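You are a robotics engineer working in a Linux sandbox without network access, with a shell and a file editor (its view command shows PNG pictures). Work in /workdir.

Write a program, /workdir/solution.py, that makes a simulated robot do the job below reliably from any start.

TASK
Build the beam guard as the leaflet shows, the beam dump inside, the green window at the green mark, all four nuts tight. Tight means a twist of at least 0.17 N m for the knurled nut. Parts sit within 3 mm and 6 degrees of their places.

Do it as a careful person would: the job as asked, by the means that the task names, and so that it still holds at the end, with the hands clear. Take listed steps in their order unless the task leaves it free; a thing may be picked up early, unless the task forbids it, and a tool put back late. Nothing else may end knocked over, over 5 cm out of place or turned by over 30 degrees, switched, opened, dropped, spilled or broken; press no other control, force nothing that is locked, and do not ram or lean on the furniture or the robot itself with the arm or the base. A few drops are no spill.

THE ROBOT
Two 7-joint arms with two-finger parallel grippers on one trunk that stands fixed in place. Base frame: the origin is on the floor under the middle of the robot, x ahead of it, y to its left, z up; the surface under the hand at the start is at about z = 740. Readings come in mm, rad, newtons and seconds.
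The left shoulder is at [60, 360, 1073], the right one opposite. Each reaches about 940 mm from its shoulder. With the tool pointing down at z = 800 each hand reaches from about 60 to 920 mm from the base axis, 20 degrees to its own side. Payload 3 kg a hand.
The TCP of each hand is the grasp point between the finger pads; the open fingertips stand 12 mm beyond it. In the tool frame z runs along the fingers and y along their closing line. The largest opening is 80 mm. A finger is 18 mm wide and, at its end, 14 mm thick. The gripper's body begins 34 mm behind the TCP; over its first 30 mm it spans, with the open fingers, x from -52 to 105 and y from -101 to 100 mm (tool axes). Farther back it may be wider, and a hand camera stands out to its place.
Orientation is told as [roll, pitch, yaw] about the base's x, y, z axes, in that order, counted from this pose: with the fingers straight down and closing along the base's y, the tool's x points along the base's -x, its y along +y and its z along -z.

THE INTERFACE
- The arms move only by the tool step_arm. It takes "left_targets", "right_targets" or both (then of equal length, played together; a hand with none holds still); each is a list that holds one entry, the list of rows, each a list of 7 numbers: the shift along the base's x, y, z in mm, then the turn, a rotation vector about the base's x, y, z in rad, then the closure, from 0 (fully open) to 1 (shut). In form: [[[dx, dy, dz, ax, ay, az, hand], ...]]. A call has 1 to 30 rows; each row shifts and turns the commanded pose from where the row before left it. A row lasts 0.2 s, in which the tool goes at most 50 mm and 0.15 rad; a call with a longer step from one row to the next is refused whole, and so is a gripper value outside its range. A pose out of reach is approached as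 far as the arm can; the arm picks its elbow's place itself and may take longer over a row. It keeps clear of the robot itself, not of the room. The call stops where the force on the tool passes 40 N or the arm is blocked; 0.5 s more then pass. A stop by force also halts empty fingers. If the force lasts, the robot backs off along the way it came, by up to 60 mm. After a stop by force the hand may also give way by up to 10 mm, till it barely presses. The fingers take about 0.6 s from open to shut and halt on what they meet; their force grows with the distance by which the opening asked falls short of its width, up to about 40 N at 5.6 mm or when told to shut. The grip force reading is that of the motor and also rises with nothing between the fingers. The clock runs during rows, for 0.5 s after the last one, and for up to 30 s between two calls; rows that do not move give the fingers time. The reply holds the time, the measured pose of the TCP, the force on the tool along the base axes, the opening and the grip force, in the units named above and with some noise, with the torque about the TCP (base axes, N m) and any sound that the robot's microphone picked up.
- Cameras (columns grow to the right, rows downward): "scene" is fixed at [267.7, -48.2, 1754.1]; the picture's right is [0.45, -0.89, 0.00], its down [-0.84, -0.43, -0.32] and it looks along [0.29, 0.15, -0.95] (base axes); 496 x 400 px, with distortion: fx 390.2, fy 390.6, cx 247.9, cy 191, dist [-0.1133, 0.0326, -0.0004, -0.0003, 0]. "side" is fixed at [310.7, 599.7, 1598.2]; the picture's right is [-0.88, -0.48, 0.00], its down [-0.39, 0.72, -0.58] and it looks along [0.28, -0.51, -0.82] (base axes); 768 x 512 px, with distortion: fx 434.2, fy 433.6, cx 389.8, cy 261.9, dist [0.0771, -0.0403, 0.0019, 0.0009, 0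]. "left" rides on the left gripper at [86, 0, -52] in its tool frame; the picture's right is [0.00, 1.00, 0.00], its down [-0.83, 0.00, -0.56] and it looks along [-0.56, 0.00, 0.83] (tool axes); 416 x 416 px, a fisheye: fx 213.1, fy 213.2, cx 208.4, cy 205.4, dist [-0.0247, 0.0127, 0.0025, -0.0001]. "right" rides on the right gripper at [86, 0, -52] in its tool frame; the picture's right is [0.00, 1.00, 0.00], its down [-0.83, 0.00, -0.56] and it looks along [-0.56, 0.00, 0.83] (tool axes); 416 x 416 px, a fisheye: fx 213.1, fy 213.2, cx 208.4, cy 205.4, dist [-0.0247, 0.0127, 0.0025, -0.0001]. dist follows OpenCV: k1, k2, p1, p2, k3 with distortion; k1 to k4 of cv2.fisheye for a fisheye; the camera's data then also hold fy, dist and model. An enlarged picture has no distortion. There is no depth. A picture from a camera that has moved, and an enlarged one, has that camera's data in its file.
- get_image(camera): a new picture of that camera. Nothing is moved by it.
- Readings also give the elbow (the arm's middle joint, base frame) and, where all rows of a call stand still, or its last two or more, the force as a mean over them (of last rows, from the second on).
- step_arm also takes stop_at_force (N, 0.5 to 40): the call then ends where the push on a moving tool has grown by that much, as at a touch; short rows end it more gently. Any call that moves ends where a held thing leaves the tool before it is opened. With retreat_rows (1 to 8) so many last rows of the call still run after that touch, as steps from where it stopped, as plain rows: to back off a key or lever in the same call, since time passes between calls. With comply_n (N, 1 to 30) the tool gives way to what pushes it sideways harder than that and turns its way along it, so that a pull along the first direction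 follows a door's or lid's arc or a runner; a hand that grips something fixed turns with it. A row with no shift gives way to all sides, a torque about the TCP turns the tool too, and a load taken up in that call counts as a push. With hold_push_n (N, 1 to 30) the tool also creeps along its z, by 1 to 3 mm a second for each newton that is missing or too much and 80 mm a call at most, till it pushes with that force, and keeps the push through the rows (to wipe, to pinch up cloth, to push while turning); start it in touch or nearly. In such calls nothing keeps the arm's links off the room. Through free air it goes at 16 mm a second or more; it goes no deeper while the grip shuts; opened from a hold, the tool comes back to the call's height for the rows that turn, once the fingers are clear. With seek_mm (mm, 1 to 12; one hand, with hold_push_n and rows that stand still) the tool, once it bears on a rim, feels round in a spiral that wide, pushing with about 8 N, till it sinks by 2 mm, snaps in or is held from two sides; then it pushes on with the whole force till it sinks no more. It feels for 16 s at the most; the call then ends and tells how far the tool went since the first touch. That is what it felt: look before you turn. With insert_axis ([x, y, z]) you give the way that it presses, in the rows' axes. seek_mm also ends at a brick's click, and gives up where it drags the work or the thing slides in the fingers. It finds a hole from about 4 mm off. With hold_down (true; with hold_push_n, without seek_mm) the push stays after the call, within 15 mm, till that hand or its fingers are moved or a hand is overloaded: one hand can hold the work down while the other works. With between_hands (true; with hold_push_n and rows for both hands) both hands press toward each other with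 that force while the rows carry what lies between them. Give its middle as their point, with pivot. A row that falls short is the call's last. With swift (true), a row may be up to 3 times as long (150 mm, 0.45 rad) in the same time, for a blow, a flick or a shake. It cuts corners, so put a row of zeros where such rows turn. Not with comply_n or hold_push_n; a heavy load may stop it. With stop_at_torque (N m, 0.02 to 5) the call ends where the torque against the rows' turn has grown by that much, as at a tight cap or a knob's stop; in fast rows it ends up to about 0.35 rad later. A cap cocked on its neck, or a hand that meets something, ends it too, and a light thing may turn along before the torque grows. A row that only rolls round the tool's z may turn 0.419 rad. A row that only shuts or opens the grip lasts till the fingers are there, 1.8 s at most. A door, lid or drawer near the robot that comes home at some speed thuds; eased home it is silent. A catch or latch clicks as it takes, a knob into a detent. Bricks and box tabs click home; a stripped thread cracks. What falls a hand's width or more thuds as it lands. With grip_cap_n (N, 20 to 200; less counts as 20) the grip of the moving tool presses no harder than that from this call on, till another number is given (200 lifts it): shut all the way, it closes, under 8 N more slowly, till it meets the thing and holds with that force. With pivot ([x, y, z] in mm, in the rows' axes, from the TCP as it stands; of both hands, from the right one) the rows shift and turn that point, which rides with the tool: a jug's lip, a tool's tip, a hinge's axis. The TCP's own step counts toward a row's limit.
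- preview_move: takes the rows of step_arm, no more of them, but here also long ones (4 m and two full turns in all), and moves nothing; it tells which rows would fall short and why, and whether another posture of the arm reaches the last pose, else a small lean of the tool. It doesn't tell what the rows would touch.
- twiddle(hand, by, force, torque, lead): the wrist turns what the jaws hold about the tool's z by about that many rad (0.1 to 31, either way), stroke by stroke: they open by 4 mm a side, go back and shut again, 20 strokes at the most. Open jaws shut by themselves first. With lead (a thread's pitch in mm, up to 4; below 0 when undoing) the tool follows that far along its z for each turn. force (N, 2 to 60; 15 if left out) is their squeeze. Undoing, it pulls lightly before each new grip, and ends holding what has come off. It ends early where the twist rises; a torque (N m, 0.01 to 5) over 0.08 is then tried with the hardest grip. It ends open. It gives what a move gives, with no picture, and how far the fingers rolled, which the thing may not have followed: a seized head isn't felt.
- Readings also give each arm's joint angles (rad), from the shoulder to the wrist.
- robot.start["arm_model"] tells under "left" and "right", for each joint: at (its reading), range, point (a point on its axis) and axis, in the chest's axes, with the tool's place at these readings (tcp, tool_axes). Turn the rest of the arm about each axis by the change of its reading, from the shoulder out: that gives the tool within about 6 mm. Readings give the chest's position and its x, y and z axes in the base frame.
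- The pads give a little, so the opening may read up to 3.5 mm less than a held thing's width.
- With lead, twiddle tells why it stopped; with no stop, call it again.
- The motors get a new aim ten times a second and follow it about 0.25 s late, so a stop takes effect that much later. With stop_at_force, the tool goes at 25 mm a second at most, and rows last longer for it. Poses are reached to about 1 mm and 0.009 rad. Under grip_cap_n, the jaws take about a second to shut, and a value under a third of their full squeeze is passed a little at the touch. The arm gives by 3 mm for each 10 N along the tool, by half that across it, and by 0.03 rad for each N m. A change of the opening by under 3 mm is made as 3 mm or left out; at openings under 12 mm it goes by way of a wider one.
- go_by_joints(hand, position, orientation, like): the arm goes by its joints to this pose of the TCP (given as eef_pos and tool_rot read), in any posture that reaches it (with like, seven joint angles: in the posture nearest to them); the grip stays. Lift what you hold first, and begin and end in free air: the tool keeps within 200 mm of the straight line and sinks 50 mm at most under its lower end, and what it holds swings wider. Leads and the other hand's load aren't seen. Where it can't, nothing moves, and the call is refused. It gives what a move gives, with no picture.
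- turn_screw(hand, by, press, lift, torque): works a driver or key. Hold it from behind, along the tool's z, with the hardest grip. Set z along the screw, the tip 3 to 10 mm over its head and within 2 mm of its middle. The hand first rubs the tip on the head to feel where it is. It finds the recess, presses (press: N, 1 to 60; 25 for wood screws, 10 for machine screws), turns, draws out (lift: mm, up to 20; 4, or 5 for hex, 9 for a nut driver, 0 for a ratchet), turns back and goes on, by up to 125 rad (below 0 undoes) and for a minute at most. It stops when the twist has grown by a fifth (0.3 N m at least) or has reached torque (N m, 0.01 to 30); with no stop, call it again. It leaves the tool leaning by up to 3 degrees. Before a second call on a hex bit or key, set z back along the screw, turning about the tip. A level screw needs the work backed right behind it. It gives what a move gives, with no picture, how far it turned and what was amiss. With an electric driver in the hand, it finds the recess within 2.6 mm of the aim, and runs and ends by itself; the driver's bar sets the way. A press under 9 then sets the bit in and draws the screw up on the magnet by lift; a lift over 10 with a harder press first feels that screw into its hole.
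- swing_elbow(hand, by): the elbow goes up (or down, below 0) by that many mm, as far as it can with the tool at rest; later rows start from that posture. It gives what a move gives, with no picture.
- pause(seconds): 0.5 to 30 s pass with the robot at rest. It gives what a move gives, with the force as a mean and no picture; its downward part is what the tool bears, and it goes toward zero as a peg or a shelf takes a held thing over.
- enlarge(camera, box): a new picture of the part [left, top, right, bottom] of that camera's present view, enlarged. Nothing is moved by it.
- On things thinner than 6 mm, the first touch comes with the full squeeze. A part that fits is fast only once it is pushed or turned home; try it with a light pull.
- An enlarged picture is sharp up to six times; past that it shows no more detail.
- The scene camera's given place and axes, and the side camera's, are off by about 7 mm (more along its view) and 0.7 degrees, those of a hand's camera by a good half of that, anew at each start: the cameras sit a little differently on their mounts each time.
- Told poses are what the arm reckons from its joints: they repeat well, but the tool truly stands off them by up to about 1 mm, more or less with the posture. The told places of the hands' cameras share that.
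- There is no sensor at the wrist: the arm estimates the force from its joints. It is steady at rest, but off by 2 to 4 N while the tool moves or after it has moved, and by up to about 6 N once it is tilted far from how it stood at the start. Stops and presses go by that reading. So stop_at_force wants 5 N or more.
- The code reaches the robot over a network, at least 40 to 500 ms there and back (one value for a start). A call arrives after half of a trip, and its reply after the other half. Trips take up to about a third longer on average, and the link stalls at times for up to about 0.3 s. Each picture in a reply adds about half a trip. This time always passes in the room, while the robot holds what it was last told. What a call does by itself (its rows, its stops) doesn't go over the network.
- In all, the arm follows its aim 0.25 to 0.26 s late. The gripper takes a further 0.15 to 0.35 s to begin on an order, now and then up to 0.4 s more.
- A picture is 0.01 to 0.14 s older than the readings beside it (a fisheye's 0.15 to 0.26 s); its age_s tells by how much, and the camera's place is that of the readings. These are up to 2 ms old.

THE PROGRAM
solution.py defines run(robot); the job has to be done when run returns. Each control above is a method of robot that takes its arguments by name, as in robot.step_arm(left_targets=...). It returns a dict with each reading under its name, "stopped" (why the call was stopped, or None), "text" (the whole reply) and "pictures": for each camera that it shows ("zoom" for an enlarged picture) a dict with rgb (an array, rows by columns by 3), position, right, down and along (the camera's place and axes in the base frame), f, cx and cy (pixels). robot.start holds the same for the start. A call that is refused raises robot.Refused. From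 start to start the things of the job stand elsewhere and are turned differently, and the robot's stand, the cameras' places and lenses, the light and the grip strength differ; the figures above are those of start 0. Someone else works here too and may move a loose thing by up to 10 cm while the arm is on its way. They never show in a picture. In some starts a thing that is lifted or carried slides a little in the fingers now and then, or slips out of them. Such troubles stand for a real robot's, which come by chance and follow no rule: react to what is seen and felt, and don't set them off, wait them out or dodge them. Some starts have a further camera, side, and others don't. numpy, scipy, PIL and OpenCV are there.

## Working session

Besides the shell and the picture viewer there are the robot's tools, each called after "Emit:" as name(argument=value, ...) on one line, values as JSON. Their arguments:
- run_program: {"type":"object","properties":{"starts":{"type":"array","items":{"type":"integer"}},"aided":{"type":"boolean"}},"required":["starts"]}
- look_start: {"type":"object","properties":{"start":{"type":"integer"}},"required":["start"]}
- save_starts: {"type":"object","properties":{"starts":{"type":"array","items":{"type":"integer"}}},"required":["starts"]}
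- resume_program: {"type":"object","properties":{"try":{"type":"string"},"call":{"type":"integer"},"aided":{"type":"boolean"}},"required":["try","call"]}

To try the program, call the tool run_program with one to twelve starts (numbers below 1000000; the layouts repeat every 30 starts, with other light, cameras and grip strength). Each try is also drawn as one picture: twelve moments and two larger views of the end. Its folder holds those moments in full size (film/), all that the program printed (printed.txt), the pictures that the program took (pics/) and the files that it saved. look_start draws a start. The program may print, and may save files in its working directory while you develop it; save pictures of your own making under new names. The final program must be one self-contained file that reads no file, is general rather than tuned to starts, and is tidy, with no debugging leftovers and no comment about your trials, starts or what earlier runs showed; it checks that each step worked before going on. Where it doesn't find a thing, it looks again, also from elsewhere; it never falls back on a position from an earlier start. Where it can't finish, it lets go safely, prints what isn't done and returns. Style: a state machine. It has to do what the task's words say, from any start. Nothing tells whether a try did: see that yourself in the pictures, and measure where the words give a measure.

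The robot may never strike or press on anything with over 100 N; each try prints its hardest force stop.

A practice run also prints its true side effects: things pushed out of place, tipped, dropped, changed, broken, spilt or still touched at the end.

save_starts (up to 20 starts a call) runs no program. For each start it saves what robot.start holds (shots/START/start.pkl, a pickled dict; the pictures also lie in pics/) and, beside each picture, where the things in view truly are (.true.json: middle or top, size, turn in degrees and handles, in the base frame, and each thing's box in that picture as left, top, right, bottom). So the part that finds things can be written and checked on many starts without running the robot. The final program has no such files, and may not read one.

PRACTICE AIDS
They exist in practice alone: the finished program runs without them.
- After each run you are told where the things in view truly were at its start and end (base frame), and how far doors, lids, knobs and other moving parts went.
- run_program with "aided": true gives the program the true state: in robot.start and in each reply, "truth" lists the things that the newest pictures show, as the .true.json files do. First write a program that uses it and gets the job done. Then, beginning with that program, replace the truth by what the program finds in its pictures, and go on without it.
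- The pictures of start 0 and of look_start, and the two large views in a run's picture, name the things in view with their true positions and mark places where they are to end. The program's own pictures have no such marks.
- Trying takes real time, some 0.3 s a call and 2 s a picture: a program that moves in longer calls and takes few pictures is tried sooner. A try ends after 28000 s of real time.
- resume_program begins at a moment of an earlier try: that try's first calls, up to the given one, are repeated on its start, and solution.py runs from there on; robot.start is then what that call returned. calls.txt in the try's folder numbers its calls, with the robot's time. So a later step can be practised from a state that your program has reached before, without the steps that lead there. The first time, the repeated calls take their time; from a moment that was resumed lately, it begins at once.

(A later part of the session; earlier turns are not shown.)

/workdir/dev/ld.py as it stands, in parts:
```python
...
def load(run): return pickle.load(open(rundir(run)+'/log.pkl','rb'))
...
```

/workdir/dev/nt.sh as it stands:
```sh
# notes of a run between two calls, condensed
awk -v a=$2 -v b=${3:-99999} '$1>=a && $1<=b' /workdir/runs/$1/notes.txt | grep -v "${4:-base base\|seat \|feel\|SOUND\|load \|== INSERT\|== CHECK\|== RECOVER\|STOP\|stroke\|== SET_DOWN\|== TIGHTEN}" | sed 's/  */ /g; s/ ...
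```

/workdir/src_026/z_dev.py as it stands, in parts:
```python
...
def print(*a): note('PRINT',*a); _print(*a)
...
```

Emit:
run_program(starts=[150,151,152,153,154,155,156,157,158,159,160,161])

```text
start 150: the program ran to its end; ended at 1761 s after 1027 calls; force stops 0; side effects: none; picture: runs/027_start150/film.png
truly, at the start (base frame, mm): guard base middle [590.0, 39.0, 809.0], turned -87.0 degrees; beam dump middle [663.0, 267.0, 758.0], turned -107.0 degrees; guard panel middle [660.0, -135.0, 798.0], turned -90.0 degrees; guard panel middle [534.0, -135.0, 798.0], turned -90.0 degrees; guard panel middle [618.0, -135.0, 798.0], turned -90.0 degrees; laser window middle [576.0, -135.0, 798.0], turned -90.0 degrees; slotted post middle [633.0, -252.0, 795.0], turned -58.0 degrees; slotted post middle [390.0, -141.0, 795.0], turned -40.0 degrees; slotted post middle [455.0, -65.0, 795.0], turned 148.0 degrees; slotted post middle [751.0, 254.0, 795.0], turned -40.0 degrees; guard roof middle [416.0, 331.0, 755.0], turned 18.0 degrees; knurled nut middle [337.0, 162.0, 747.0], turned -78.0 degrees; knurled nut middle [445.0, 121.0, 755.0], turned -97.0 degrees; knurled nut middle [363.0, 37.0, 747.0], turned 69.0 degrees; knurled nut middle [368.0, -51.0, 747.0], turned 153.0 degrees; panel rack middle [597.0, -135.0, 753.0], turned -90.0 degrees
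truly, at the end (base frame, mm): guard base middle [588.0, 40.0, 809.0], turned -87.0 degrees; beam dump middle [589.0, 40.0, 766.0], turned -179.0 degrees; guard panel middle [586.0, 102.0, 806.0], turned -177.0 degrees; guard panel middle [593.0, -22.0, 806.0], turned -177.0 degrees; guard panel middle [651.0, 42.0, 806.0], turned -88.0 degrees; laser window middle [527.0, 36.0, 806.0], turned -87.0 degrees; slotted post middle [530.0, -25.0, 804.0], turned -177.0 degrees; slotted post middle [523.0, 98.0, 804.0], turned 3.0 degrees; slotted post middle [654.0, -19.0, 804.0], turned 92.0 degrees; slotted post middle [648.0, 105.0, 804.0], turned 3.0 degrees; guard roof middle [589.0, 40.0, 874.0], turned 3.0 degrees; knurled nut middle [653.0, -19.0, 871.0], turned 161.0 degrees; knurled nut middle [647.0, 105.0, 871.0], turned 39.0 degrees; knurled nut middle [530.0, -25.0, 871.0], turned -44.0 degrees; knurled nut middle [523.0, 99.0, 871.0], turned 142.0 degrees; clamp bar middle [436.0, -600.0, 761.0], turned -90.0 degrees
INSERT: the blue panel has slipped out
The nut stops 9 mm over its place.
The nut stops 9 mm over its place.
The beam guard is built and its nuts are tight.

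start 151: the program ran to its end; ended at 1722 s after 1098 calls; force stops 0; side effects: none; picture: runs/027_start151/film.png
truly, at the start (base frame, mm): guard base middle [506.0, -127.0, 809.0], turned -91.0 degrees; beam dump middle [631.0, 82.0, 758.0], turned 163.0 degrees; guard panel middle [632.0, -300.0, 798.0], turned -89.0 degrees; guard panel middle [506.0, -303.0, 798.0], turned -89.0 degrees; guard panel middle [590.0, -301.0, 798.0], turned -89.0 degrees; laser window middle [548.0, -302.0, 798.0], turned -89.0 degrees; slotted post middle [414.0, -382.0, 795.0], turned -10.0 degrees; slotted post middle [477.0, -458.0, 795.0], turned 121.0 degrees; slotted post middle [441.0, -285.0, 795.0], turned 16.0 degrees; slotted post middle [659.0, 4.0, 795.0], turned -173.0 degrees; guard roof middle [427.0, 93.0, 755.0], turned -52.0 degrees; knurled nut middle [381.0, -61.0, 747.0], turned -158.0 degrees; knurled nut middle [316.0, -58.0, 747.0], turned 151.0 degrees; knurled nut middle [289.0, -169.0, 747.0], turned 169.0 degrees; knurled nut middle [361.0, -312.0, 755.0], turned -9.0 degrees; nut board middle [357.0, -235.0, 747.0], turned -77.0 degrees
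truly, at the end (base frame, mm): guard base middle [505.0, -126.0, 809.0], turned -91.0 degrees; beam dump middle [505.0, -126.0, 766.0], turned 103.0 degrees; guard panel middle [568.0, -127.0, 806.0], turned -91.0 degrees; guard panel middle [507.0, -65.0, 806.0], turned -1.0 degrees; guard panel middle [505.0, -189.0, 806.0], turned 179.0 degrees; laser window middle [443.0, -126.0, 806.0], turned -91.0 degrees; slotted post middle [569.0, -66.0, 804.0], turned 179.0 degrees; slotted post middle [445.0, -63.0, 804.0], turned 179.0 degrees; slotted post middle [442.0, -187.0, 804.0], turned 89.0 degrees; slotted post middle [566.0, -189.0, 804.0], turned 179.0 degrees; guard roof middle [506.0, -126.0, 874.0], turned -91.0 degrees; knurled nut middle [566.0, -189.0, 871.0], turned -164.0 degrees; knurled nut middle [444.0, -63.0, 871.0], turned 71.0 degrees; knurled nut middle [568.0, -65.0, 871.0], turned 118.0 degrees; knurled nut middle [442.0, -187.0, 871.0], turned -134.0 degrees; vee block middle [463.0, -577.0, 762.0], turned 0.0 degrees
The post stops 130 mm over its place.
INSERT: the post has slipped out
solution.py:1271: UserWarning: Gimbal lock detected. Setting third angle to zero since it is not possible to uniquely determine all angles.
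  state = getattr(self, state.name.lower())()
The beam guard is built and its nuts are tight.

start 152: the program ran to its end; ended at 1892 s after 1050 calls; force stops 0; side effects: none; picture: runs/027_start152/film.png
truly, at the start (base frame, mm): guard base middle [546.0, 67.0, 809.0], turned -86.0 degrees; beam dump middle [596.0, 378.0, 758.0], turned 13.0 degrees; guard panel middle [617.0, -178.0, 798.0], turned -93.0 degrees; guard panel middle [491.0, -172.0, 798.0], turned -93.0 degrees; guard panel middle [575.0, -176.0, 798.0], turned -93.0 degrees; laser window middle [533.0, -174.0, 798.0], turned -93.0 degrees; slotted post middle [340.0, 47.0, 795.0], turned -19.0 degrees; slotted post middle [430.0, -171.0, 795.0], turned -29.0 degrees; slotted post middle [380.0, -51.0, 795.0], turned -3.0 degrees; slotted post middle [663.0, 276.0, 795.0], turned -102.0 degrees; guard roof middle [446.0, 297.0, 755.0], turned 91.0 degrees; knurled nut middle [426.0, 160.0, 751.0], turned -168.0 degrees; knurled nut middle [412.0, 91.0, 755.0], turned -90.0 degrees; knurled nut middle [412.0, 49.0, 755.0], turned -90.0 degrees; knurled nut middle [412.0, 7.0, 755.0], turned -90.0 degrees; panel rack middle [554.0, -175.0, 753.0], turned -93.0 degrees
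truly, at the end (base frame, mm): guard base middle [545.0, 66.0, 809.0], turned -86.0 degrees; beam dump middle [546.0, 66.0, 766.0], turned -149.0 degrees; guard panel middle [550.0, 4.0, 806.0], turned -177.0 degrees; guard panel middle [607.0, 69.0, 806.0], turned -86.0 degrees; guard panel middle [542.0, 128.0, 806.0], turned -176.0 degrees; laser window middle [483.0, 63.0, 806.0], turned -87.0 degrees; slotted post middle [488.0, 0.0, 804.0], turned -176.0 degrees; slotted post middle [611.0, 8.0, 804.0], turned 4.0 degrees; slotted post middle [480.0, 124.0, 804.0], turned 3.0 degrees; slotted post middle [603.0, 132.0, 804.0], turned -86.0 degrees; guard roof middle [545.0, 66.0, 874.0], turned -176.0 degrees; knurled nut middle [479.0, 124.0, 871.0], turned -164.0 degrees; knurled nut middle [603.0, 132.0, 871.0], turned -172.0 degrees; knurled nut middle [611.0, 9.0, 871.0], turned 51.0 degrees; knurled nut middle [487.0, 0.0, 871.0], turned -136.0 degrees; clamp bar middle [436.0, -600.0, 761.0], turned -90.0 degrees
The nut stops 8 mm over its place.
The nut stops 8 mm over its place.
The nut stops 8 mm over its place.
The beam guard is built and its nuts are tight.

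start 153: the program ran to its end; ended at 1584 s after 1039 calls; force stops 0; side effects: none; picture: runs/027_start153/film.png
truly, at the start (base frame, mm): guard base middle [634.0, -49.0, 809.0], turned -84.0 degrees; beam dump middle [648.0, 205.0, 758.0], turned 81.0 degrees; guard panel middle [729.0, -252.0, 798.0], turned -86.0 degrees; guard panel middle [603.0, -260.0, 798.0], turned -86.0 degrees; guard panel middle [687.0, -255.0, 798.0], turned -86.0 degrees; laser window middle [645.0, -258.0, 798.0], turned -86.0 degrees; slotted post middle [458.0, -290.0, 795.0], turned 85.0 degrees; slotted post middle [631.0, -363.0, 795.0], turned -74.0 degrees; slotted post middle [430.0, -155.0, 795.0], turned 20.0 degrees; slotted post middle [754.0, 302.0, 795.0], turned 3.0 degrees; guard roof middle [487.0, 202.0, 755.0], turned -49.0 degrees; knurled nut middle [390.0, 28.0, 747.0], turned -59.0 degrees; knurled nut middle [494.0, 1.0, 755.0], turned -97.0 degrees; knurled nut middle [387.0, -32.0, 747.0], turned 155.0 degrees; knurled nut middle [410.0, -103.0, 747.0], turned 160.0 degrees; end stop middle [617.0, -430.0, 767.0], turned 0.0 degrees
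truly, at the end (base frame, mm): guard base middle [634.0, -50.0, 809.0], turned -84.0 degrees; beam dump middle [634.0, -50.0, 766.0], turned 57.0 degrees; guard panel middle [628.0, 12.0, 806.0], turned -174.0 degrees; guard panel middle [641.0, -112.0, 806.0], turned -174.0 degrees; guard panel middle [695.0, -44.0, 806.0], turned -84.0 degrees; laser window middle [573.0, -57.0, 806.0], turned -84.0 degrees; slotted post middle [702.0, -105.0, 804.0], turned 7.0 degrees; slotted post middle [579.0, -118.0, 804.0], turned -175.0 degrees; slotted post middle [566.0, 5.0, 804.0], turned 7.0 degrees; slotted post middle [689.0, 18.0, 804.0], turned 7.0 degrees; guard roof middle [633.0, -50.0, 874.0], turned -83.0 degrees; knurled nut middle [702.0, -105.0, 871.0], turned -128.0 degrees; knurled nut middle [565.0, 5.0, 871.0], turned -106.0 degrees; knurled nut middle [688.0, 19.0, 871.0], turned 142.0 degrees; knurled nut middle [579.0, -118.0, 871.0], turned 20.0 degrees; spacer sleeve middle [440.0, -580.0, 761.0], turned -90.0 degrees
The nut stops 9 mm over its place.
The nut stops 7 mm over its place.
The beam guard is built and its nuts are tight.

start 154: the program ran to its end; ended at 1510 s after 914 calls; force stops 0; side effects: none; picture: runs/027_start154/film.png
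truly, at the start (base frame, mm): guard base middle [693.0, -34.0, 809.0], turned -68.0 degrees; beam dump middle [785.0, 123.0, 758.0], turned -101.0 degrees; guard panel middle [744.0, -241.0, 798.0], turned -92.0 degrees; guard panel middle [618.0, -238.0, 798.0], turned -92.0 degrees; guard panel middle [702.0, -240.0, 798.0], turned -92.0 degrees; laser window middle [660.0, -239.0, 798.0], turned -92.0 degrees; slotted post middle [457.0, -203.0, 795.0], turned -59.0 degrees; slotted post middle [518.0, -369.0, 795.0], turned 105.0 degrees; slotted post middle [731.0, -355.0, 795.0], turned 51.0 degrees; slotted post middle [759.0, 196.0, 795.0], turned 172.0 degrees; guard roof middle [583.0, 204.0, 755.0], turned -118.0 degrees; knurled nut middle [426.0, 140.0, 747.0], turned 123.0 degrees; knurled nut middle [462.0, 22.0, 747.0], turned 174.0 degrees; knurled nut middle [450.0, -62.0, 747.0], turned 124.0 degrees; knurled nut middle [543.0, -197.0, 747.0], turned -41.0 degrees; panel rack middle [681.0, -239.0, 753.0], turned -92.0 degrees
truly, at the end (base frame, mm): guard base middle [691.0, -34.0, 809.0], turned -68.0 degrees; beam dump middle [692.0, -34.0, 766.0], turned 12.0 degrees; guard panel middle [668.0, 24.0, 806.0], turned -158.0 degrees; guard panel middle [715.0, -92.0, 806.0], turned -158.0 degrees; guard panel middle [750.0, -10.0, 806.0], turned 112.0 degrees; laser window middle [634.0, -58.0, 806.0], turned -68.0 degrees; slotted post middle [611.0, 1.0, 804.0], turned 21.0 degrees; slotted post middle [657.0, -115.0, 804.0], turned 22.0 degrees; slotted post middle [772.0, -68.0, 804.0], turned 21.0 degrees; slotted post middle [726.0, 47.0, 804.0], turned -158.0 degrees; guard roof middle [692.0, -34.0, 874.0], turned -158.0 degrees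; knurled nut middle [772.0, -68.0, 871.0], turned 24.0 degrees; knurled nut middle [726.0, 47.0, 871.0], turned 167.0 degrees; knurled nut middle [611.0, 1.0, 871.0], turned 113.0 degrees; knurled nut middle [657.0, -115.0, 871.0], turned 45.0 degrees; spacer sleeve middle [490.0, -580.0, 761.0], turned -90.0 degrees
The beam guard is built and its nuts are tight.

start 155: the program ran to its end; ended at 1595 s after 1006 calls; force stops 0; side effects: none; picture: runs/027_start155/film.png
truly, at the start (base frame, mm): guard base middle [616.0, -64.0, 809.0], turned -93.0 degrees; beam dump middle [701.0, 108.0, 758.0], turned 129.0 degrees; guard panel middle [702.0, -280.0, 798.0], turned -102.0 degrees; guard panel middle [578.0, -254.0, 798.0], turned -102.0 degrees; guard panel middle [661.0, -272.0, 798.0], turned -102.0 degrees; laser window middle [619.0, -263.0, 798.0], turned -102.0 degrees; slotted post middle [502.0, -412.0, 795.0], turned -85.0 degrees; slotted post middle [796.0, -371.0, 795.0], turned -75.0 degrees; slotted post middle [443.0, -293.0, 795.0], turned 157.0 degrees; slotted post middle [704.0, 189.0, 795.0], turned -120.0 degrees; guard roof middle [548.0, 159.0, 755.0], turned 86.0 degrees; knurled nut middle [461.0, 20.0, 755.0], turned 107.0 degrees; knurled nut middle [381.0, -181.0, 747.0], turned 52.0 degrees; knurled nut middle [440.0, -50.0, 755.0], turned 38.0 degrees; knurled nut middle [473.0, -165.0, 747.0], turned -69.0 degrees; nut board middle [455.0, -28.0, 747.0], turned -79.0 degrees
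truly, at the end (base frame, mm): guard base middle [616.0, -64.0, 809.0], turned -93.0 degrees; beam dump middle [617.0, -64.0, 766.0], turned -100.0 degrees; guard panel middle [620.0, -2.0, 806.0], turned -3.0 degrees; guard panel middle [613.0, -125.0, 806.0], turned 177.0 degrees; guard panel middle [679.0, -67.0, 806.0], turned -93.0 degrees; laser window middle [554.0, -60.0, 806.0], turned -93.0 degrees; slotted post middle [550.0, -122.0, 804.0], turned -92.0 degrees; slotted post middle [682.0, -5.0, 804.0], turned 177.0 degrees; slotted post middle [675.0, -129.0, 804.0], turned -4.0 degrees; slotted post middle [557.0, 1.0, 804.0], turned -93.0 degrees; guard roof middle [616.0, -63.0, 874.0], turned 87.0 degrees; knurled nut middle [681.0, -5.0, 871.0], turned -89.0 degrees; knurled nut middle [558.0, 2.0, 871.0], turned 14.0 degrees; knurled nut middle [675.0, -129.0, 871.0], turned 59.0 degrees; knurled nut middle [551.0, -122.0, 871.0], turned -95.0 degrees; spacer sleeve middle [440.0, -630.0, 761.0], turned -90.0 degrees
The post stops 131 mm over its place.
The post stops 131 mm over its place.
PICK: the roof has slipped out
The beam guard is built and its nuts are tight.

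start 156: the program ran to its end; ended at 1578 s after 1011 calls; force stops 0; side effects: none; picture: runs/027_start156/film.png
truly, at the start (base frame, mm): guard base middle [615.0, 62.0, 809.0], turned 9.0 degrees; beam dump middle [616.0, 215.0, 758.0], turned -137.0 degrees; guard panel middle [696.0, -145.0, 798.0], turned -99.0 degrees; guard panel middle [571.0, -127.0, 798.0], turned -99.0 degrees; guard panel middle [654.0, -139.0, 798.0], turned -99.0 degrees; laser window middle [613.0, -133.0, 798.0], turned -99.0 degrees; slotted post middle [595.0, -258.0, 795.0], turned -123.0 degrees; slotted post middle [433.0, -142.0, 795.0], turned 0.0 degrees; slotted post middle [397.0, -57.0, 795.0], turned 75.0 degrees; slotted post middle [716.0, 230.0, 795.0], turned 54.0 degrees; guard roof middle [463.0, 367.0, 755.0], turned 104.0 degrees; knurled nut middle [434.0, 187.0, 747.0], turned -91.0 degrees; knurled nut middle [470.0, 8.0, 755.0], turned -98.0 degrees; knurled nut middle [433.0, 104.0, 747.0], turned 25.0 degrees; knurled nut middle [458.0, -75.0, 755.0], turned -98.0 degrees; end stop middle [617.0, -330.0, 767.0], turned 0.0 degrees
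truly, at the end (base frame, mm): guard base middle [615.0, 62.0, 809.0], turned 9.0 degrees; beam dump middle [616.0, 62.0, 766.0], turned -83.0 degrees; guard panel middle [605.0, 123.0, 806.0], turned 9.0 degrees; guard panel middle [554.0, 50.0, 806.0], turned -81.0 degrees; guard panel middle [676.0, 73.0, 806.0], turned -81.0 degrees; laser window middle [625.0, 1.0, 806.0], turned 10.0 degrees; slotted post middle [564.0, -9.0, 804.0], turned -81.0 degrees; slotted post middle [666.0, 133.0, 804.0], turned 10.0 degrees; slotted post middle [544.0, 113.0, 804.0], turned 10.0 degrees; slotted post middle [686.0, 11.0, 804.0], turned 9.0 degrees; guard roof middle [615.0, 62.0, 874.0], turned 10.0 degrees; knurled nut middle [564.0, -9.0, 871.0], turned 94.0 degrees; knurled nut middle [686.0, 11.0, 871.0], turned -60.0 degrees; knurled nut middle [544.0, 113.0, 871.0], turned -142.0 degrees; knurled nut middle [666.0, 133.0, 871.0], turned 166.0 degrees; thick washer middle [440.0, -560.0, 757.0], turned -90.0 degrees
PICK: the blue panel has slipped out
The nut is not where it was seen.
The beam guard is built and its nuts are tight.

start 157: the program ran to its end; ended at 1729 s after 973 calls; force stops 0; side effects: none; picture: runs/027_start157/film.png
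truly, at the start (base frame, mm): guard base middle [581.0, -114.0, 809.0], turned -90.0 degrees; beam dump middle [627.0, 50.0, 758.0], turned 37.0 degrees; guard panel middle [610.0, -285.0, 798.0], turned -90.0 degrees; guard panel middle [484.0, -285.0, 798.0], turned -90.0 degrees; guard panel middle [568.0, -285.0, 798.0], turned -90.0 degrees; laser window middle [526.0, -285.0, 798.0], turned -90.0 degrees; slotted post middle [395.0, -303.0, 795.0], turned 173.0 degrees; slotted post middle [431.0, -6.0, 795.0], turned 41.0 degrees; slotted post middle [454.0, -401.0, 795.0], turned 44.0 degrees; slotted post middle [556.0, 17.0, 795.0], turned -114.0 degrees; guard roof middle [439.0, 165.0, 755.0], turned -70.0 degrees; knurled nut middle [288.0, 12.0, 747.0], turned -32.0 degrees; knurled nut middle [309.0, -46.0, 747.0], turned 165.0 degrees; knurled nut middle [370.0, -240.0, 756.0], turned 177.0 degrees; knurled nut middle [443.0, -105.0, 747.0], turned -92.0 degrees; end stop middle [517.0, -480.0, 767.0], turned 0.0 degrees
truly, at the end (base frame, mm): guard base middle [580.0, -114.0, 809.0], turned -89.0 degrees; beam dump middle [581.0, -114.0, 766.0], turned 52.0 degrees; guard panel middle [581.0, -176.0, 806.0], turned -180.0 degrees; guard panel middle [581.0, -52.0, 806.0], turned -180.0 degrees; guard panel middle [641.0, -113.0, 806.0], turned -89.0 degrees; laser window middle [518.0, -115.0, 806.0], turned -90.0 degrees; slotted post middle [519.0, -177.0, 804.0], turned -178.0 degrees; slotted post middle [518.0, -52.0, 804.0], turned 90.0 degrees; slotted post middle [643.0, -176.0, 804.0], turned 91.0 degrees; slotted post middle [641.0, -52.0, 804.0], turned 0.0 degrees; guard roof middle [580.0, -114.0, 874.0], turned -89.0 degrees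; knurled nut middle [519.0, -177.0, 871.0], turned 159.0 degrees; knurled nut middle [518.0, -53.0, 871.0], turned 155.0 degrees; knurled nut middle [642.0, -51.0, 871.0], turned 59.0 degrees; knurled nut middle [643.0, -175.0, 871.0], turned -30.0 degrees; vee block middle [463.0, -569.0, 762.0], turned 0.0 degrees
The blue panel is not where it was seen.
The beam guard is built and its nuts are tight.

start 158: the program ran to its end; ended at 1505 s after 965 calls; force stops 0; side effects: none; picture: runs/027_start158/film.png
truly, at the start (base frame, mm): guard base middle [653.0, 9.0, 809.0], turned 15.0 degrees; beam dump middle [670.0, 166.0, 758.0], turned -116.0 degrees; guard panel middle [720.0, -211.0, 798.0], turned -88.0 degrees; guard panel middle [594.0, -216.0, 798.0], turned -88.0 degrees; guard panel middle [678.0, -213.0, 798.0], turned -88.0 degrees; laser window middle [636.0, -215.0, 798.0], turned -88.0 degrees; slotted post middle [403.0, 173.0, 795.0], turned -147.0 degrees; slotted post middle [530.0, -185.0, 795.0], turned -19.0 degrees; slotted post middle [450.0, -192.0, 795.0], turned 5.0 degrees; slotted post middle [742.0, 287.0, 795.0], turned -56.0 degrees; guard roof middle [483.0, 335.0, 755.0], turned -76.0 degrees; knurled nut middle [483.0, 183.0, 747.0], turned -2.0 degrees; knurled nut middle [382.0, 44.0, 747.0], turned -77.0 degrees; knurled nut middle [512.0, -50.0, 747.0], turned 76.0 degrees; knurled nut middle [401.0, -79.0, 747.0], turned -23.0 degrees; panel rack middle [657.0, -214.0, 753.0], turned -88.0 degrees
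truly, at the end (base frame, mm): guard base middle [653.0, 10.0, 809.0], turned 15.0 degrees; beam dump middle [652.0, 10.0, 766.0], turned 4.0 degrees; guard panel middle [638.0, 71.0, 806.0], turned 16.0 degrees; guard panel middle [712.0, 27.0, 806.0], turned -75.0 degrees; guard panel middle [592.0, -7.0, 806.0], turned -75.0 degrees; laser window middle [669.0, -49.0, 806.0], turned -165.0 degrees; slotted post middle [609.0, -66.0, 804.0], turned 106.0 degrees; slotted post middle [729.0, -33.0, 804.0], turned 15.0 degrees; slotted post middle [696.0, 86.0, 804.0], turned -74.0 degrees; slotted post middle [576.0, 53.0, 804.0], turned -75.0 degrees; guard roof middle [653.0, 10.0, 874.0], turned -165.0 degrees; knurled nut middle [609.0, -66.0, 871.0], turned 166.0 degrees; knurled nut middle [696.0, 86.0, 871.0], turned -5.0 degrees; knurled nut middle [729.0, -33.0, 871.0], turned -59.0 degrees; knurled nut middle [576.0, 53.0, 871.0], turned 49.0 degrees; spacer sleeve middle [440.0, -570.0, 761.0], turned -90.0 degrees
The nut stops 8 mm over its place.
The beam guard is built and its nuts are tight.

start 159: the program ran to its end; ended at 1859 s after 1011 calls; force stops 0; side effects: none; picture: runs/027_start159/film.png
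truly, at the start (base frame, mm): guard base middle [523.0, 103.0, 809.0], turned -88.0 degrees; beam dump middle [622.0, 293.0, 758.0], turned 160.0 degrees; guard panel middle [554.0, -107.0, 798.0], turned -70.0 degrees; guard panel middle [436.0, -151.0, 798.0], turned -70.0 degrees; guard panel middle [514.0, -122.0, 798.0], turned -70.0 degrees; laser window middle [475.0, -136.0, 798.0], turned -70.0 degrees; slotted post middle [340.0, -116.0, 795.0], turned -103.0 degrees; slotted post middle [654.0, -22.0, 795.0], turned -169.0 degrees; slotted post middle [704.0, -218.0, 795.0], turned 67.0 degrees; slotted post middle [729.0, 337.0, 795.0], turned 9.0 degrees; guard roof middle [455.0, 332.0, 755.0], turned 9.0 degrees; knurled nut middle [304.0, 32.0, 747.0], turned -92.0 degrees; knurled nut middle [363.0, 133.0, 750.0], turned 3.0 degrees; knurled nut middle [390.0, 13.0, 755.0], turned 33.0 degrees; knurled nut middle [337.0, -55.0, 747.0], turned 110.0 degrees; panel rack middle [495.0, -129.0, 753.0], turned -70.0 degrees
truly, at the end (base frame, mm): guard base middle [523.0, 103.0, 809.0], turned -88.0 degrees; beam dump middle [524.0, 103.0, 766.0], turned 27.0 degrees; guard panel middle [523.0, 166.0, 806.0], turned 2.0 degrees; guard panel middle [526.0, 42.0, 806.0], turned 2.0 degrees; guard panel middle [585.0, 104.0, 806.0], turned -89.0 degrees; laser window middle [462.0, 101.0, 806.0], turned -88.0 degrees; slotted post middle [583.0, 167.0, 804.0], turned -89.0 degrees; slotted post middle [459.0, 164.0, 804.0], turned 92.0 degrees; slotted post middle [463.0, 39.0, 804.0], turned 2.0 degrees; slotted post middle [587.0, 43.0, 804.0], turned 92.0 degrees; guard roof middle [523.0, 103.0, 874.0], turned 2.0 degrees; knurled nut middle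 [463.0, 39.0, 871.0], turned 159.0 degrees; knurled nut middle [459.0, 163.0, 871.0], turned -122.0 degrees; knurled nut middle [587.0, 43.0, 871.0], turned 109.0 degrees; knurled nut middle [583.0, 167.0, 871.0], turned 61.0 degrees; clamp bar middle [386.0, -600.0, 761.0], turned -90.0 degrees
The nut stops 9 mm over its place.
The nut stops 9 mm over its place.
The beam guard is built and its nuts are tight.

start 160: the program ran to its end; ended at 1474 s after 964 calls; force stops 0; side effects: none; picture: runs/027_start160/film.png
truly, at the start (base frame, mm): guard base middle [652.0, 0.0, 809.0], turned -171.0 degrees; beam dump middle [743.0, 232.0, 758.0], turned 20.0 degrees; guard panel middle [723.0, -208.0, 798.0], turned -78.0 degrees; guard panel middle [599.0, -234.0, 798.0], turned -78.0 degrees; guard panel middle [681.0, -216.0, 798.0], turned -78.0 degrees; laser window middle [640.0, -225.0, 798.0], turned -78.0 degrees; slotted post middle [387.0, -155.0, 795.0], turned -67.0 degrees; slotted post middle [505.0, -240.0, 795.0], turned 46.0 degrees; slotted post middle [441.0, -238.0, 795.0], turned 130.0 degrees; slotted post middle [663.0, 246.0, 795.0], turned -162.0 degrees; guard roof middle [501.0, 270.0, 755.0], turned 27.0 degrees; knurled nut middle [500.0, 48.0, 747.0], turned -56.0 degrees; knurled nut middle [515.0, 106.0, 747.0], turned -179.0 degrees; knurled nut middle [460.0, -114.0, 747.0], turned -11.0 degrees; knurled nut middle [489.0, -171.0, 747.0], turned 162.0 degrees; clamp bar middle [486.0, -650.0, 761.0], turned -90.0 degrees
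truly, at the end (base frame, mm): guard base middle [652.0, 0.0, 809.0], turned -171.0 degrees; beam dump middle [653.0, 0.0, 766.0], turned 70.0 degrees; guard panel middle [661.0, -61.0, 806.0], turned -171.0 degrees; guard panel middle [592.0, -9.0, 806.0], turned -81.0 degrees; guard panel middle [714.0, 10.0, 806.0], turned -81.0 degrees; laser window middle [644.0, 62.0, 806.0], turned 9.0 degrees; slotted post middle [581.0, 51.0, 804.0], turned -81.0 degrees; slotted post middle [723.0, -51.0, 804.0], turned -172.0 degrees; slotted post middle [704.0, 71.0, 804.0], turned -173.0 degrees; slotted post middle [601.0, -71.0, 804.0], turned -171.0 degrees; guard roof middle [653.0, 0.0, 874.0], turned 9.0 degrees; knurled nut middle [723.0, -51.0, 871.0], turned -92.0 degrees; knurled nut middle [704.0, 71.0, 871.0], turned 149.0 degrees; knurled nut middle [581.0, 52.0, 871.0], turned -22.0 degrees; knurled nut middle [601.0, -71.0, 871.0], turned 93.0 degrees; spacer sleeve middle [440.0, -570.0, 761.0], turned -90.0 degrees
The beam dump is not where it was seen.
The post stops 130 mm over its place.
The beam guard is built and its nuts are tight.

start 161: the program ran to its end; ended at 2439 s after 1194 calls; force stops 1, the hardest at 40 N; side effects: none; picture: runs/027_start161/film.png
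truly, at the start (base frame, mm): guard base middle [546.0, -30.0, 809.0], turned 38.0 degrees; beam dump middle [533.0, 265.0, 758.0], turned -99.0 degrees; guard panel middle [614.0, -237.0, 798.0], turned -88.0 degrees; guard panel middle [488.0, -241.0, 798.0], turned -88.0 degrees; guard panel middle [572.0, -238.0, 798.0], turned -88.0 degrees; laser window middle [530.0, -240.0, 798.0], turned -88.0 degrees; slotted post middle [385.0, -316.0, 795.0], turned 103.0 degrees; slotted post middle [413.0, -243.0, 795.0], turned 155.0 degrees; slotted post middle [278.0, -108.0, 795.0], turned -126.0 degrees; slotted post middle [536.0, 165.0, 795.0], turned -10.0 degrees; guard roof middle [370.0, 224.0, 755.0], turned 73.0 degrees; knurled nut middle [285.0, -21.0, 747.0], turned -161.0 degrees; knurled nut middle [390.0, 11.0, 755.0], turned -31.0 degrees; knurled nut middle [402.0, -57.0, 752.0], turned 91.0 degrees; knurled nut middle [342.0, -191.0, 747.0], turned -104.0 degrees; panel rack middle [551.0, -239.0, 753.0], turned -88.0 degrees
truly, at the end (base frame, mm): guard base middle [546.0, -30.0, 809.0], turned 38.0 degrees; beam dump middle [546.0, -29.0, 766.0], turned -133.0 degrees; guard panel middle [498.0, -68.0, 806.0], turned -52.0 degrees; guard panel middle [508.0, 19.0, 806.0], turned -142.0 degrees; guard panel middle [595.0, 9.0, 806.0], turned -52.0 degrees; laser window middle [585.0, -78.0, 806.0], turned -142.0 degrees; slotted post middle [633.0, -40.0, 804.0], turned 128.0 degrees; slotted post middle [535.0, -116.0, 804.0], turned -141.0 degrees; slotted post middle [557.0, 57.0, 804.0], turned -142.0 degrees; slotted post middle [459.0, -19.0, 804.0], turned 38.0 degrees; guard roof middle [546.0, -28.0, 874.0], turned 38.0 degrees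; knurled nut middle [557.0, 57.0, 871.0], turned 66.0 degrees; knurled nut middle [633.0, -40.0, 871.0], turned -97.0 degrees; knurled nut middle [535.0, -117.0, 871.0], turned 160.0 degrees; knurled nut middle [459.0, -19.0, 871.0], turned -86.0 degrees; spacer sleeve middle [340.0, -580.0, 761.0], turned -90.0 degrees
PICK: the right arm was held up (stopped in row 11 (right hand): the force on the tool passed its limit at 40 N (the readings are from after the stop); the commanded pose is now the measured one)
PICK: the roof has slipped out
The nut is not where it was seen.
The nut stops 8 mm over its place.
The beam guard is built and its nuts are tight.
```

```bash
cd /workdir && grep -n "STOP\|PRINT" runs/027_start161/notes.txt | cut -c1-110; n=$(grep "STOP" runs/027_start161/notes.txt | head -1 | cut -d' ' -f1); W=190 sh dev/nt.sh 027_start161 $((n-30)) $((n+60)) "base base\|SOUND"
```

```text
30:109 293 STOP stopped in row 11 (right hand): the force on the tool passed its limit at 40 N (the readings a
31:109 293 PRINT PICK: the right arm was held up (stopped in row 11 (right hand): the force on the tool passed
168:514 1095 STOP stopped in row 4 (right hand): the held thing left the tool; the commanded pose is now the m
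169:514 1095 PRINT PICK: the roof has slipped out
210:687 1470 PRINT The nut is not where it was seen.
248:846 1808 PRINT The nut stops 8 mm over its place.
328:1194 2439 PRINT The beam guard is built and its nuts are tight.
81 214 loose nut 0.60 [409.78 -56.94 752 86 -0]
81 214 == PICK nut right [409.78 -56.94 752.77 0 -86 -179] -> [328 56 758 0 -45 60 ] strain 13.2
86 228 loose nut 0.68 [409.23 -56.45 751 88 -179]
88 239 feel 0.0 [-1. -1. 2]
92 243 loose nut 0.68 [400.04 -56.88 753 86 -178]
92 243 == PICK nut right [400.09 -56.88 753.25 0 -86 1] -> [330 56 758 0 -45 90 ] strain 10.9
98 260 loose nut 0.62 [409.69 -57.1 753 86 0 ]
98 260 == PICK nut right [409.69 -57.1 753.21 0 -86 -179] -> [328 56 758 0 -45 60 ] strain 12.5
103 275 loose nut 0.66 [409.37 -56.66 751 87 -179]
105 285 feel 0.0 [0.4 -0.3 -0]
107 286 loose nut 0.79 [410.08 -57.16 752 86 -179]
109 293 STOP stopped in row 11 (right hand): the force on the tool passed its limit at 40 N (the readings are from after the stop); the commanded pose is now the m
109 293 PRINT PICK: the right arm was held up (stopped in row 11 (right hand): the force on the tool passed its limit at 40 N (the readings are from after the stop); the commanded pose is no
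109 293 == RECOVER
114 306 == SURVEY
134 328 parts post[536 165 850 0] post[412 -243 851 0] post[385 -316 849 0] anel[613 -237 849 0] anel[571 -239 849 0] anel[488 -240 851 0] ndow[532 -240 848 0] roof[370 224 772 0] dump[534 2
134 328 hunt 0.33 0.32 0.42 31s
134 328 strays post [291. -115. 799.][-1 14 -35] [742 -497 760][-85 55 -85] [554 -386 790][-86 -53 86]
134 328 == SEARCH
157 391 hunt 0.70 29s
157 391 strays post [277. -108. 795.][-0 -0 -37]
157 391 == PICK nut right [407.8 -55.42 753.01 -0 -0 30 ] -> [390 80 757 0 0 90] strain 4.9
165 442 loose nut 0.58 [409.45 -56.86 753 88 -0 ]
165 442 == PICK nut right [409.45 -56.86 753.16 -84 -74 -94] -> [330 56 758 0 -45 90 ] strain 17.9
```

```bash
cd /workdir && for r in 027_start150 027_start156; do n=$(grep "slipped" runs/$r/notes.txt | head -1 | cut -d' ' -f1); echo $r; W=170 sh dev/nt.sh $r $((n-22)) $((n+45)) "base base\|feel" | head -30; done
```

```text
027_start150
227 424 seat post 0.90 [-62.13 62.05 105 0 -0 89]
227 424 == PICK blue panel right [533.38 -134.47 850.09 0 0 90] -> [593 -22 858 0 0 3] strain 6.5
236 442 loose anel 0.87 [533.51 -134.35 849 -0 90]
240 447 loose anel 0.88 [533.29 -134.39 849 -0 90]
244 455 == INSERT
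245 456 STOP stopped in row 4 (right hand): the held thing left the tool; the commanded pose is now the measured one
245 456 SOUND heard: thud
245 456 PRINT INSERT: the blue panel has slipped out
245 456 == RECOVER
250 467 == SEARCH
271 486 hunt 0.71 0.52 23s
271 486 strays blue panel [532. -134. 798.][2 0 -90]
271 486 == PICK blue panel right [530.65 -133.79 849.51 -1 -0 90] -> [593 -21 857 0 0 3] strain 5.9
276 520 loose anel 0.80 [529.95 -133.88 850 -0 -89 ]
280 526 loose anel 0.77 [529.81 -133.51 850 -0 -89]
285 535 == INSERT
289 540 load anel 0.85 [-0.27 0.41 5 -0 0 0]
027_start156
226 373 seat post 0.84 [61.15 -61.41 105 0 0 -179 ]
226 373 == PICK blue panel right [571.25 -127.38 849.67 0 -0 81 ] -> [554 52 858 -0 0 98] strain 7.3
235 391 loose anel 0.81 [571.67 -126.62 849 -0 81]
239 396 loose anel 0.90 [571.42 -126.65 850 -0 81]
243 403 STOP stopped in row 4 (right hand): the held thing left the tool; the commanded pose is now the measured one
243 403 PRINT PICK: the blue panel has slipped out
243 403 == RECOVER
249 413 == SEARCH
270 429 hunt 0.85 0.37 34s
270 429 strays blue panel [570. -127. 797.][-3 0 82] [625 -149 755][82 -2 -9]
270 429 == PICK blue panel right [567.94 -126.4 849.44 -2 0 81] -> [554 52 858 -0 0 98] strain 6.1
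275 467 loose anel 0.77 [567.85 -126.48 849 -0 81]
279 471 loose anel 0.80 [567.93 -126.38 849 -0 81]
285 480 == INSERT
```

```bash
cd /workdir && W=170 sh dev/nt.sh 027_start161 40 81 "base base\|SOUND"; echo ...; W=170 sh dev/nt.sh 027_start161 165 260 "base base\|SOUND\|feel\|seat\|load"; cd dev; cat fv.py | head -30; python3 - <<'E'
import pickle
log=pickle.load(open('/workdir/runs/027_start161/log.pkl','rb'))
for i in range(103,111):
    t,n,k,e=log[i]
    print(i+1,n,e.get('right_eef_pos'),e.get('right_tool_rot'),e.get('right_ft_force'),e.get('right_joint angles'),e.get('right_elbow'),e.get('right_finger_gap'), {a:b for a,b in k.items() if 'targets' not in a}, len(k['right_targets'][0]) if 'right_targets' in k else '')
E
```

```text
44 88 mount right [-2.93 0.65 -1.39 -0 -0 0] [545 -30 754 0 0 38]
44 88 parts post[536 164 850 0] post[412 -243 850 0] post[277 -107 849 0] post[385 -316 850 0] anel[614 -236 848 0] anel[572 -238 849 0] anel[586 -148 850 0] ndow[530 -23
44 88 == PICK nut right [407.99 -55.16 753.26 -0 -0 30 ] -> [390 80 757 0 0 90] strain 5.2
49 129 loose nut 0.56 [409.83 -56.57 751 88 -0]
49 129 == PICK nut right [409.83 -56.57 751.94 -86 -74 -93] -> [331 56 758 0 -45 120 ] strain 15.4
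54 141 loose nut 0.66 [409. -56.5 750 88 -179 ]
56 152 feel 0.0 [-1.4 -0.1 2]
58 153 loose nut 0.72 [400.19 -57.38 753 86 -178]
58 153 == PICK nut right [400.24 -57.38 753.41 0 -86 1] -> [330 56 758 0 -45 90 ] strain 10.9
64 169 loose nut 0.62 [409.72 -56.85 753 86 0]
64 169 == PICK nut right [409.66 -56.89 753.32 0 -86 -179] -> [328 56 758 0 -45 60 ] strain 12.5
69 183 loose nut 0.68 [409.18 -56.4 750 88 -179]
71 192 feel 0.0 [-0.1 1.4 0]
75 197 loose nut 0.64 [400.13 -56.93 753 85 -178]
75 197 == PICK nut right [400.17 -56.91 753.32 0 -85 1] -> [330 56 758 0 -45 90 ] strain 10.9
81 214 loose nut 0.60 [409.78 -56.94 752 86 -0]
81 214 == PICK nut right [409.78 -56.94 752.77 0 -86 -179] -> [328 56 758 0 -45 60 ] strain 13.2
...
165 442 loose nut 0.58 [409.45 -56.86 753 88 -0 ]
165 442 == PICK nut right [409.45 -56.86 753.16 -84 -74 -94] -> [330 56 758 0 -45 90 ] strain 17.9
170 453 loose nut 0.74 [409.02 -56.19 750 87 -178]
176 467 loose nut 0.76 [409.25 -56.96 752 88 -179 ]
180 478 == SET_DOWN
190 499 == PICK beam dump left [534.01 264.57 742.3 -177 3 -167] -> [374 71 762 180 76 30 ] strain 20.8
198 516 loose dump 0.99 [533.4 264.47 775 -0 -17]
198 516 == PICK beam dump left [533.35 264.54 775.12 0 -0 -122] -> [546 -30 783 -0 -0 -156] strain 9.9
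205 531 loose dump 0.98 [532.81 264.33 775 -0 -17]
210 541 loose dump 0.89 [532.82 263.74 776 0 -17]
214 552 == INSERT
225 572 == CHECK
231 578 == PICK post left [277.24 -107.83 850.46 -0 -0 -36] -> [555 56 858 -0 0 -51] strain 4.5
236 588 loose post 0.83 [277.64 -108.09 849 -0 -35]
240 594 loose post 0.87 [277.64 -107.94 850 -0 -35]
244 604 == INSERT
255 628 == CHECK
from sv import *
KINDS={k.name:k for k in (BASE,DUMP,POST,PANEL,WINDOW,ROOF,NUT)}
_L={}
def LOG(run):
    if run not in _L: _L[run]=load('/workdir/runs/'+run)
    return _L[run]
def view(run,n,mount=None):
    e=LOG(run)[n-1][3]; p=e['pictures']['zoom']
    v=View(np.log(cv2.imdecode(p['rgb'],1).astype(np.float32)+12),p['f'],(p['cx'],p['cy']),e['hand'],e['mount'] if mount is None else mount); v.n=n; return v
def fits(run): return [(a,KINDS[k],ns,p,s,[Solid(*x) for x in sol]) for a,k,ns,p,s,sol in pickle.load(open(f'/workdir/runs/{run}/fits.pkl','rb'))]
def states(run):
    f=open(f'/workdir/runs/{run}/states.pkl','rb'); out=[]
    while True:
        try: out.append(pickle.load(f))
        except EOFError: return out
if __name__=='__main__':
    out=[]
    for arg in sys.argv[1:]:
        run,ns=arg.split(':'); F=fits(run)
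        for n in map(int,ns.split(',')):
            v=view(run,n); f=[f for f in F if n in f[2]]
            out.append((f'{run[9:]}:{n} '+(f'{f[-1][0][6:]} {f[-1][4]:.2f}' if f else ''),draw(v,f[-1][1].shape,f[-1][3],solids=f[-1][5]) if f else rgb(v)))
    show(out,cols=min(4,len(out)),scale=.9)
104 step_arm [404.5, -56.4, 909.1] [0.002, -0.115, -3.126] [0.9, 0.9, 0.8] [0.522, 0.047, 0.183, 2.466, 0.096, 0.721, -2.527] [135.9, -298.9, 1385.1] 39.2 {} 5
105 step_arm [404.8, -56.9, 802.1] [0.002, -0.115, -3.126] [0.4, -0.3, -0.4] [0.524, 0.326, 0.173, 2.463, 0.035, 0.449, -2.499] [207.1, -259.1, 1345.9] 39.2 {'stop_at_force': 14} 9
106 step_arm [404.8, -56.9, 802.2] [0.002, -0.114, -3.126] [0.5, -0.3, -0.4] [0.524, 0.326, 0.173, 2.463, 0.035, 0.449, -2.499] [207.1, -259.1, 1345.9] 39.2 {} 3
107 enlarge None None None None None None {'camera': 'right', 'box': [175, 186, 253, 255]} 
108 step_arm [405.3, -56.9, 793.6] [0.0, -0.138, -3.135] [-0.1, 0.6, 1.6] [0.508, 0.356, 0.183, 2.445, 0.052, 0.456, -2.513] [215.0, -256.0, 1341.1] 39.2 {} 3
109 step_arm [405.5, -57.0, 768.5] [-0.007, -0.128, -3.133] [-1.3, 1.1, 0.5] [0.513, 0.428, 0.175, 2.436, 0.033, 0.382, -2.505] [231.1, -246.8, 1327.0] 39.2 {'stop_at_force': 7} 12
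110 step_arm [405.4, -57.0, 768.6] [-0.005, -0.129, -3.133] [-1.4, 1.0, 0.6] [0.513, 0.428, 0.175, 2.435, 0.033, 0.384, -2.505] [231.1, -246.8, 1327.0] 39.2 {} 
111 step_arm [405.4, -57.1, 910.2] [-0.007, -0.127, -3.135] [1.3, 1.6, 2.8] [0.452, 0.049, 0.246, 2.461, 0.112, 0.731, -2.536] [137.0, -300.0, 1384.9] 39.2 {} 4
```

```bash
cd /workdir/dev && grep -n "loose nut" ../runs/027_start161/notes.txt | head -12 | cut -c1-60 | tr '\n' ';'; python3 fv.py 027_start161:47,49,52,54,58,107,176,168
```

```text
7:49 129    loose nut 0.56 [409.83 -56.57 751.94  88.99  -0.;9:54 141    loose nut 0.66 [ 409.    -56.5   750.68   88.5  ;11:58 153    loose nut 0.72 [ 400.19  -57.38  753.38   86.08;13:64 169    loose nut 0.62 [409.72 -56.85 753.35  86.68   0;15:69 183    loose nut 0.68 [ 409.18  -56.4   750.73   88.1 ;17:75 197    loose nut 0.64 [ 400.13  -56.93  753.31   85.98;19:81 214    loose nut 0.60 [409.78 -56.94 752.77  86.98  -0;21:86 228    loose nut 0.68 [ 409.23  -56.45  751.3    88.07;23:92 243    loose nut 0.68 [ 400.04  -56.88  753.21   86.02;25:98 260    loose nut 0.62 [409.69 -57.1  753.21  86.73   0;27:103 275    loose nut 0.66 [ 409.37  -56.66  751.1    87.3;29:107 286    loose nut 0.79 [ 410.08  -57.16  752.33   86.1;
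```

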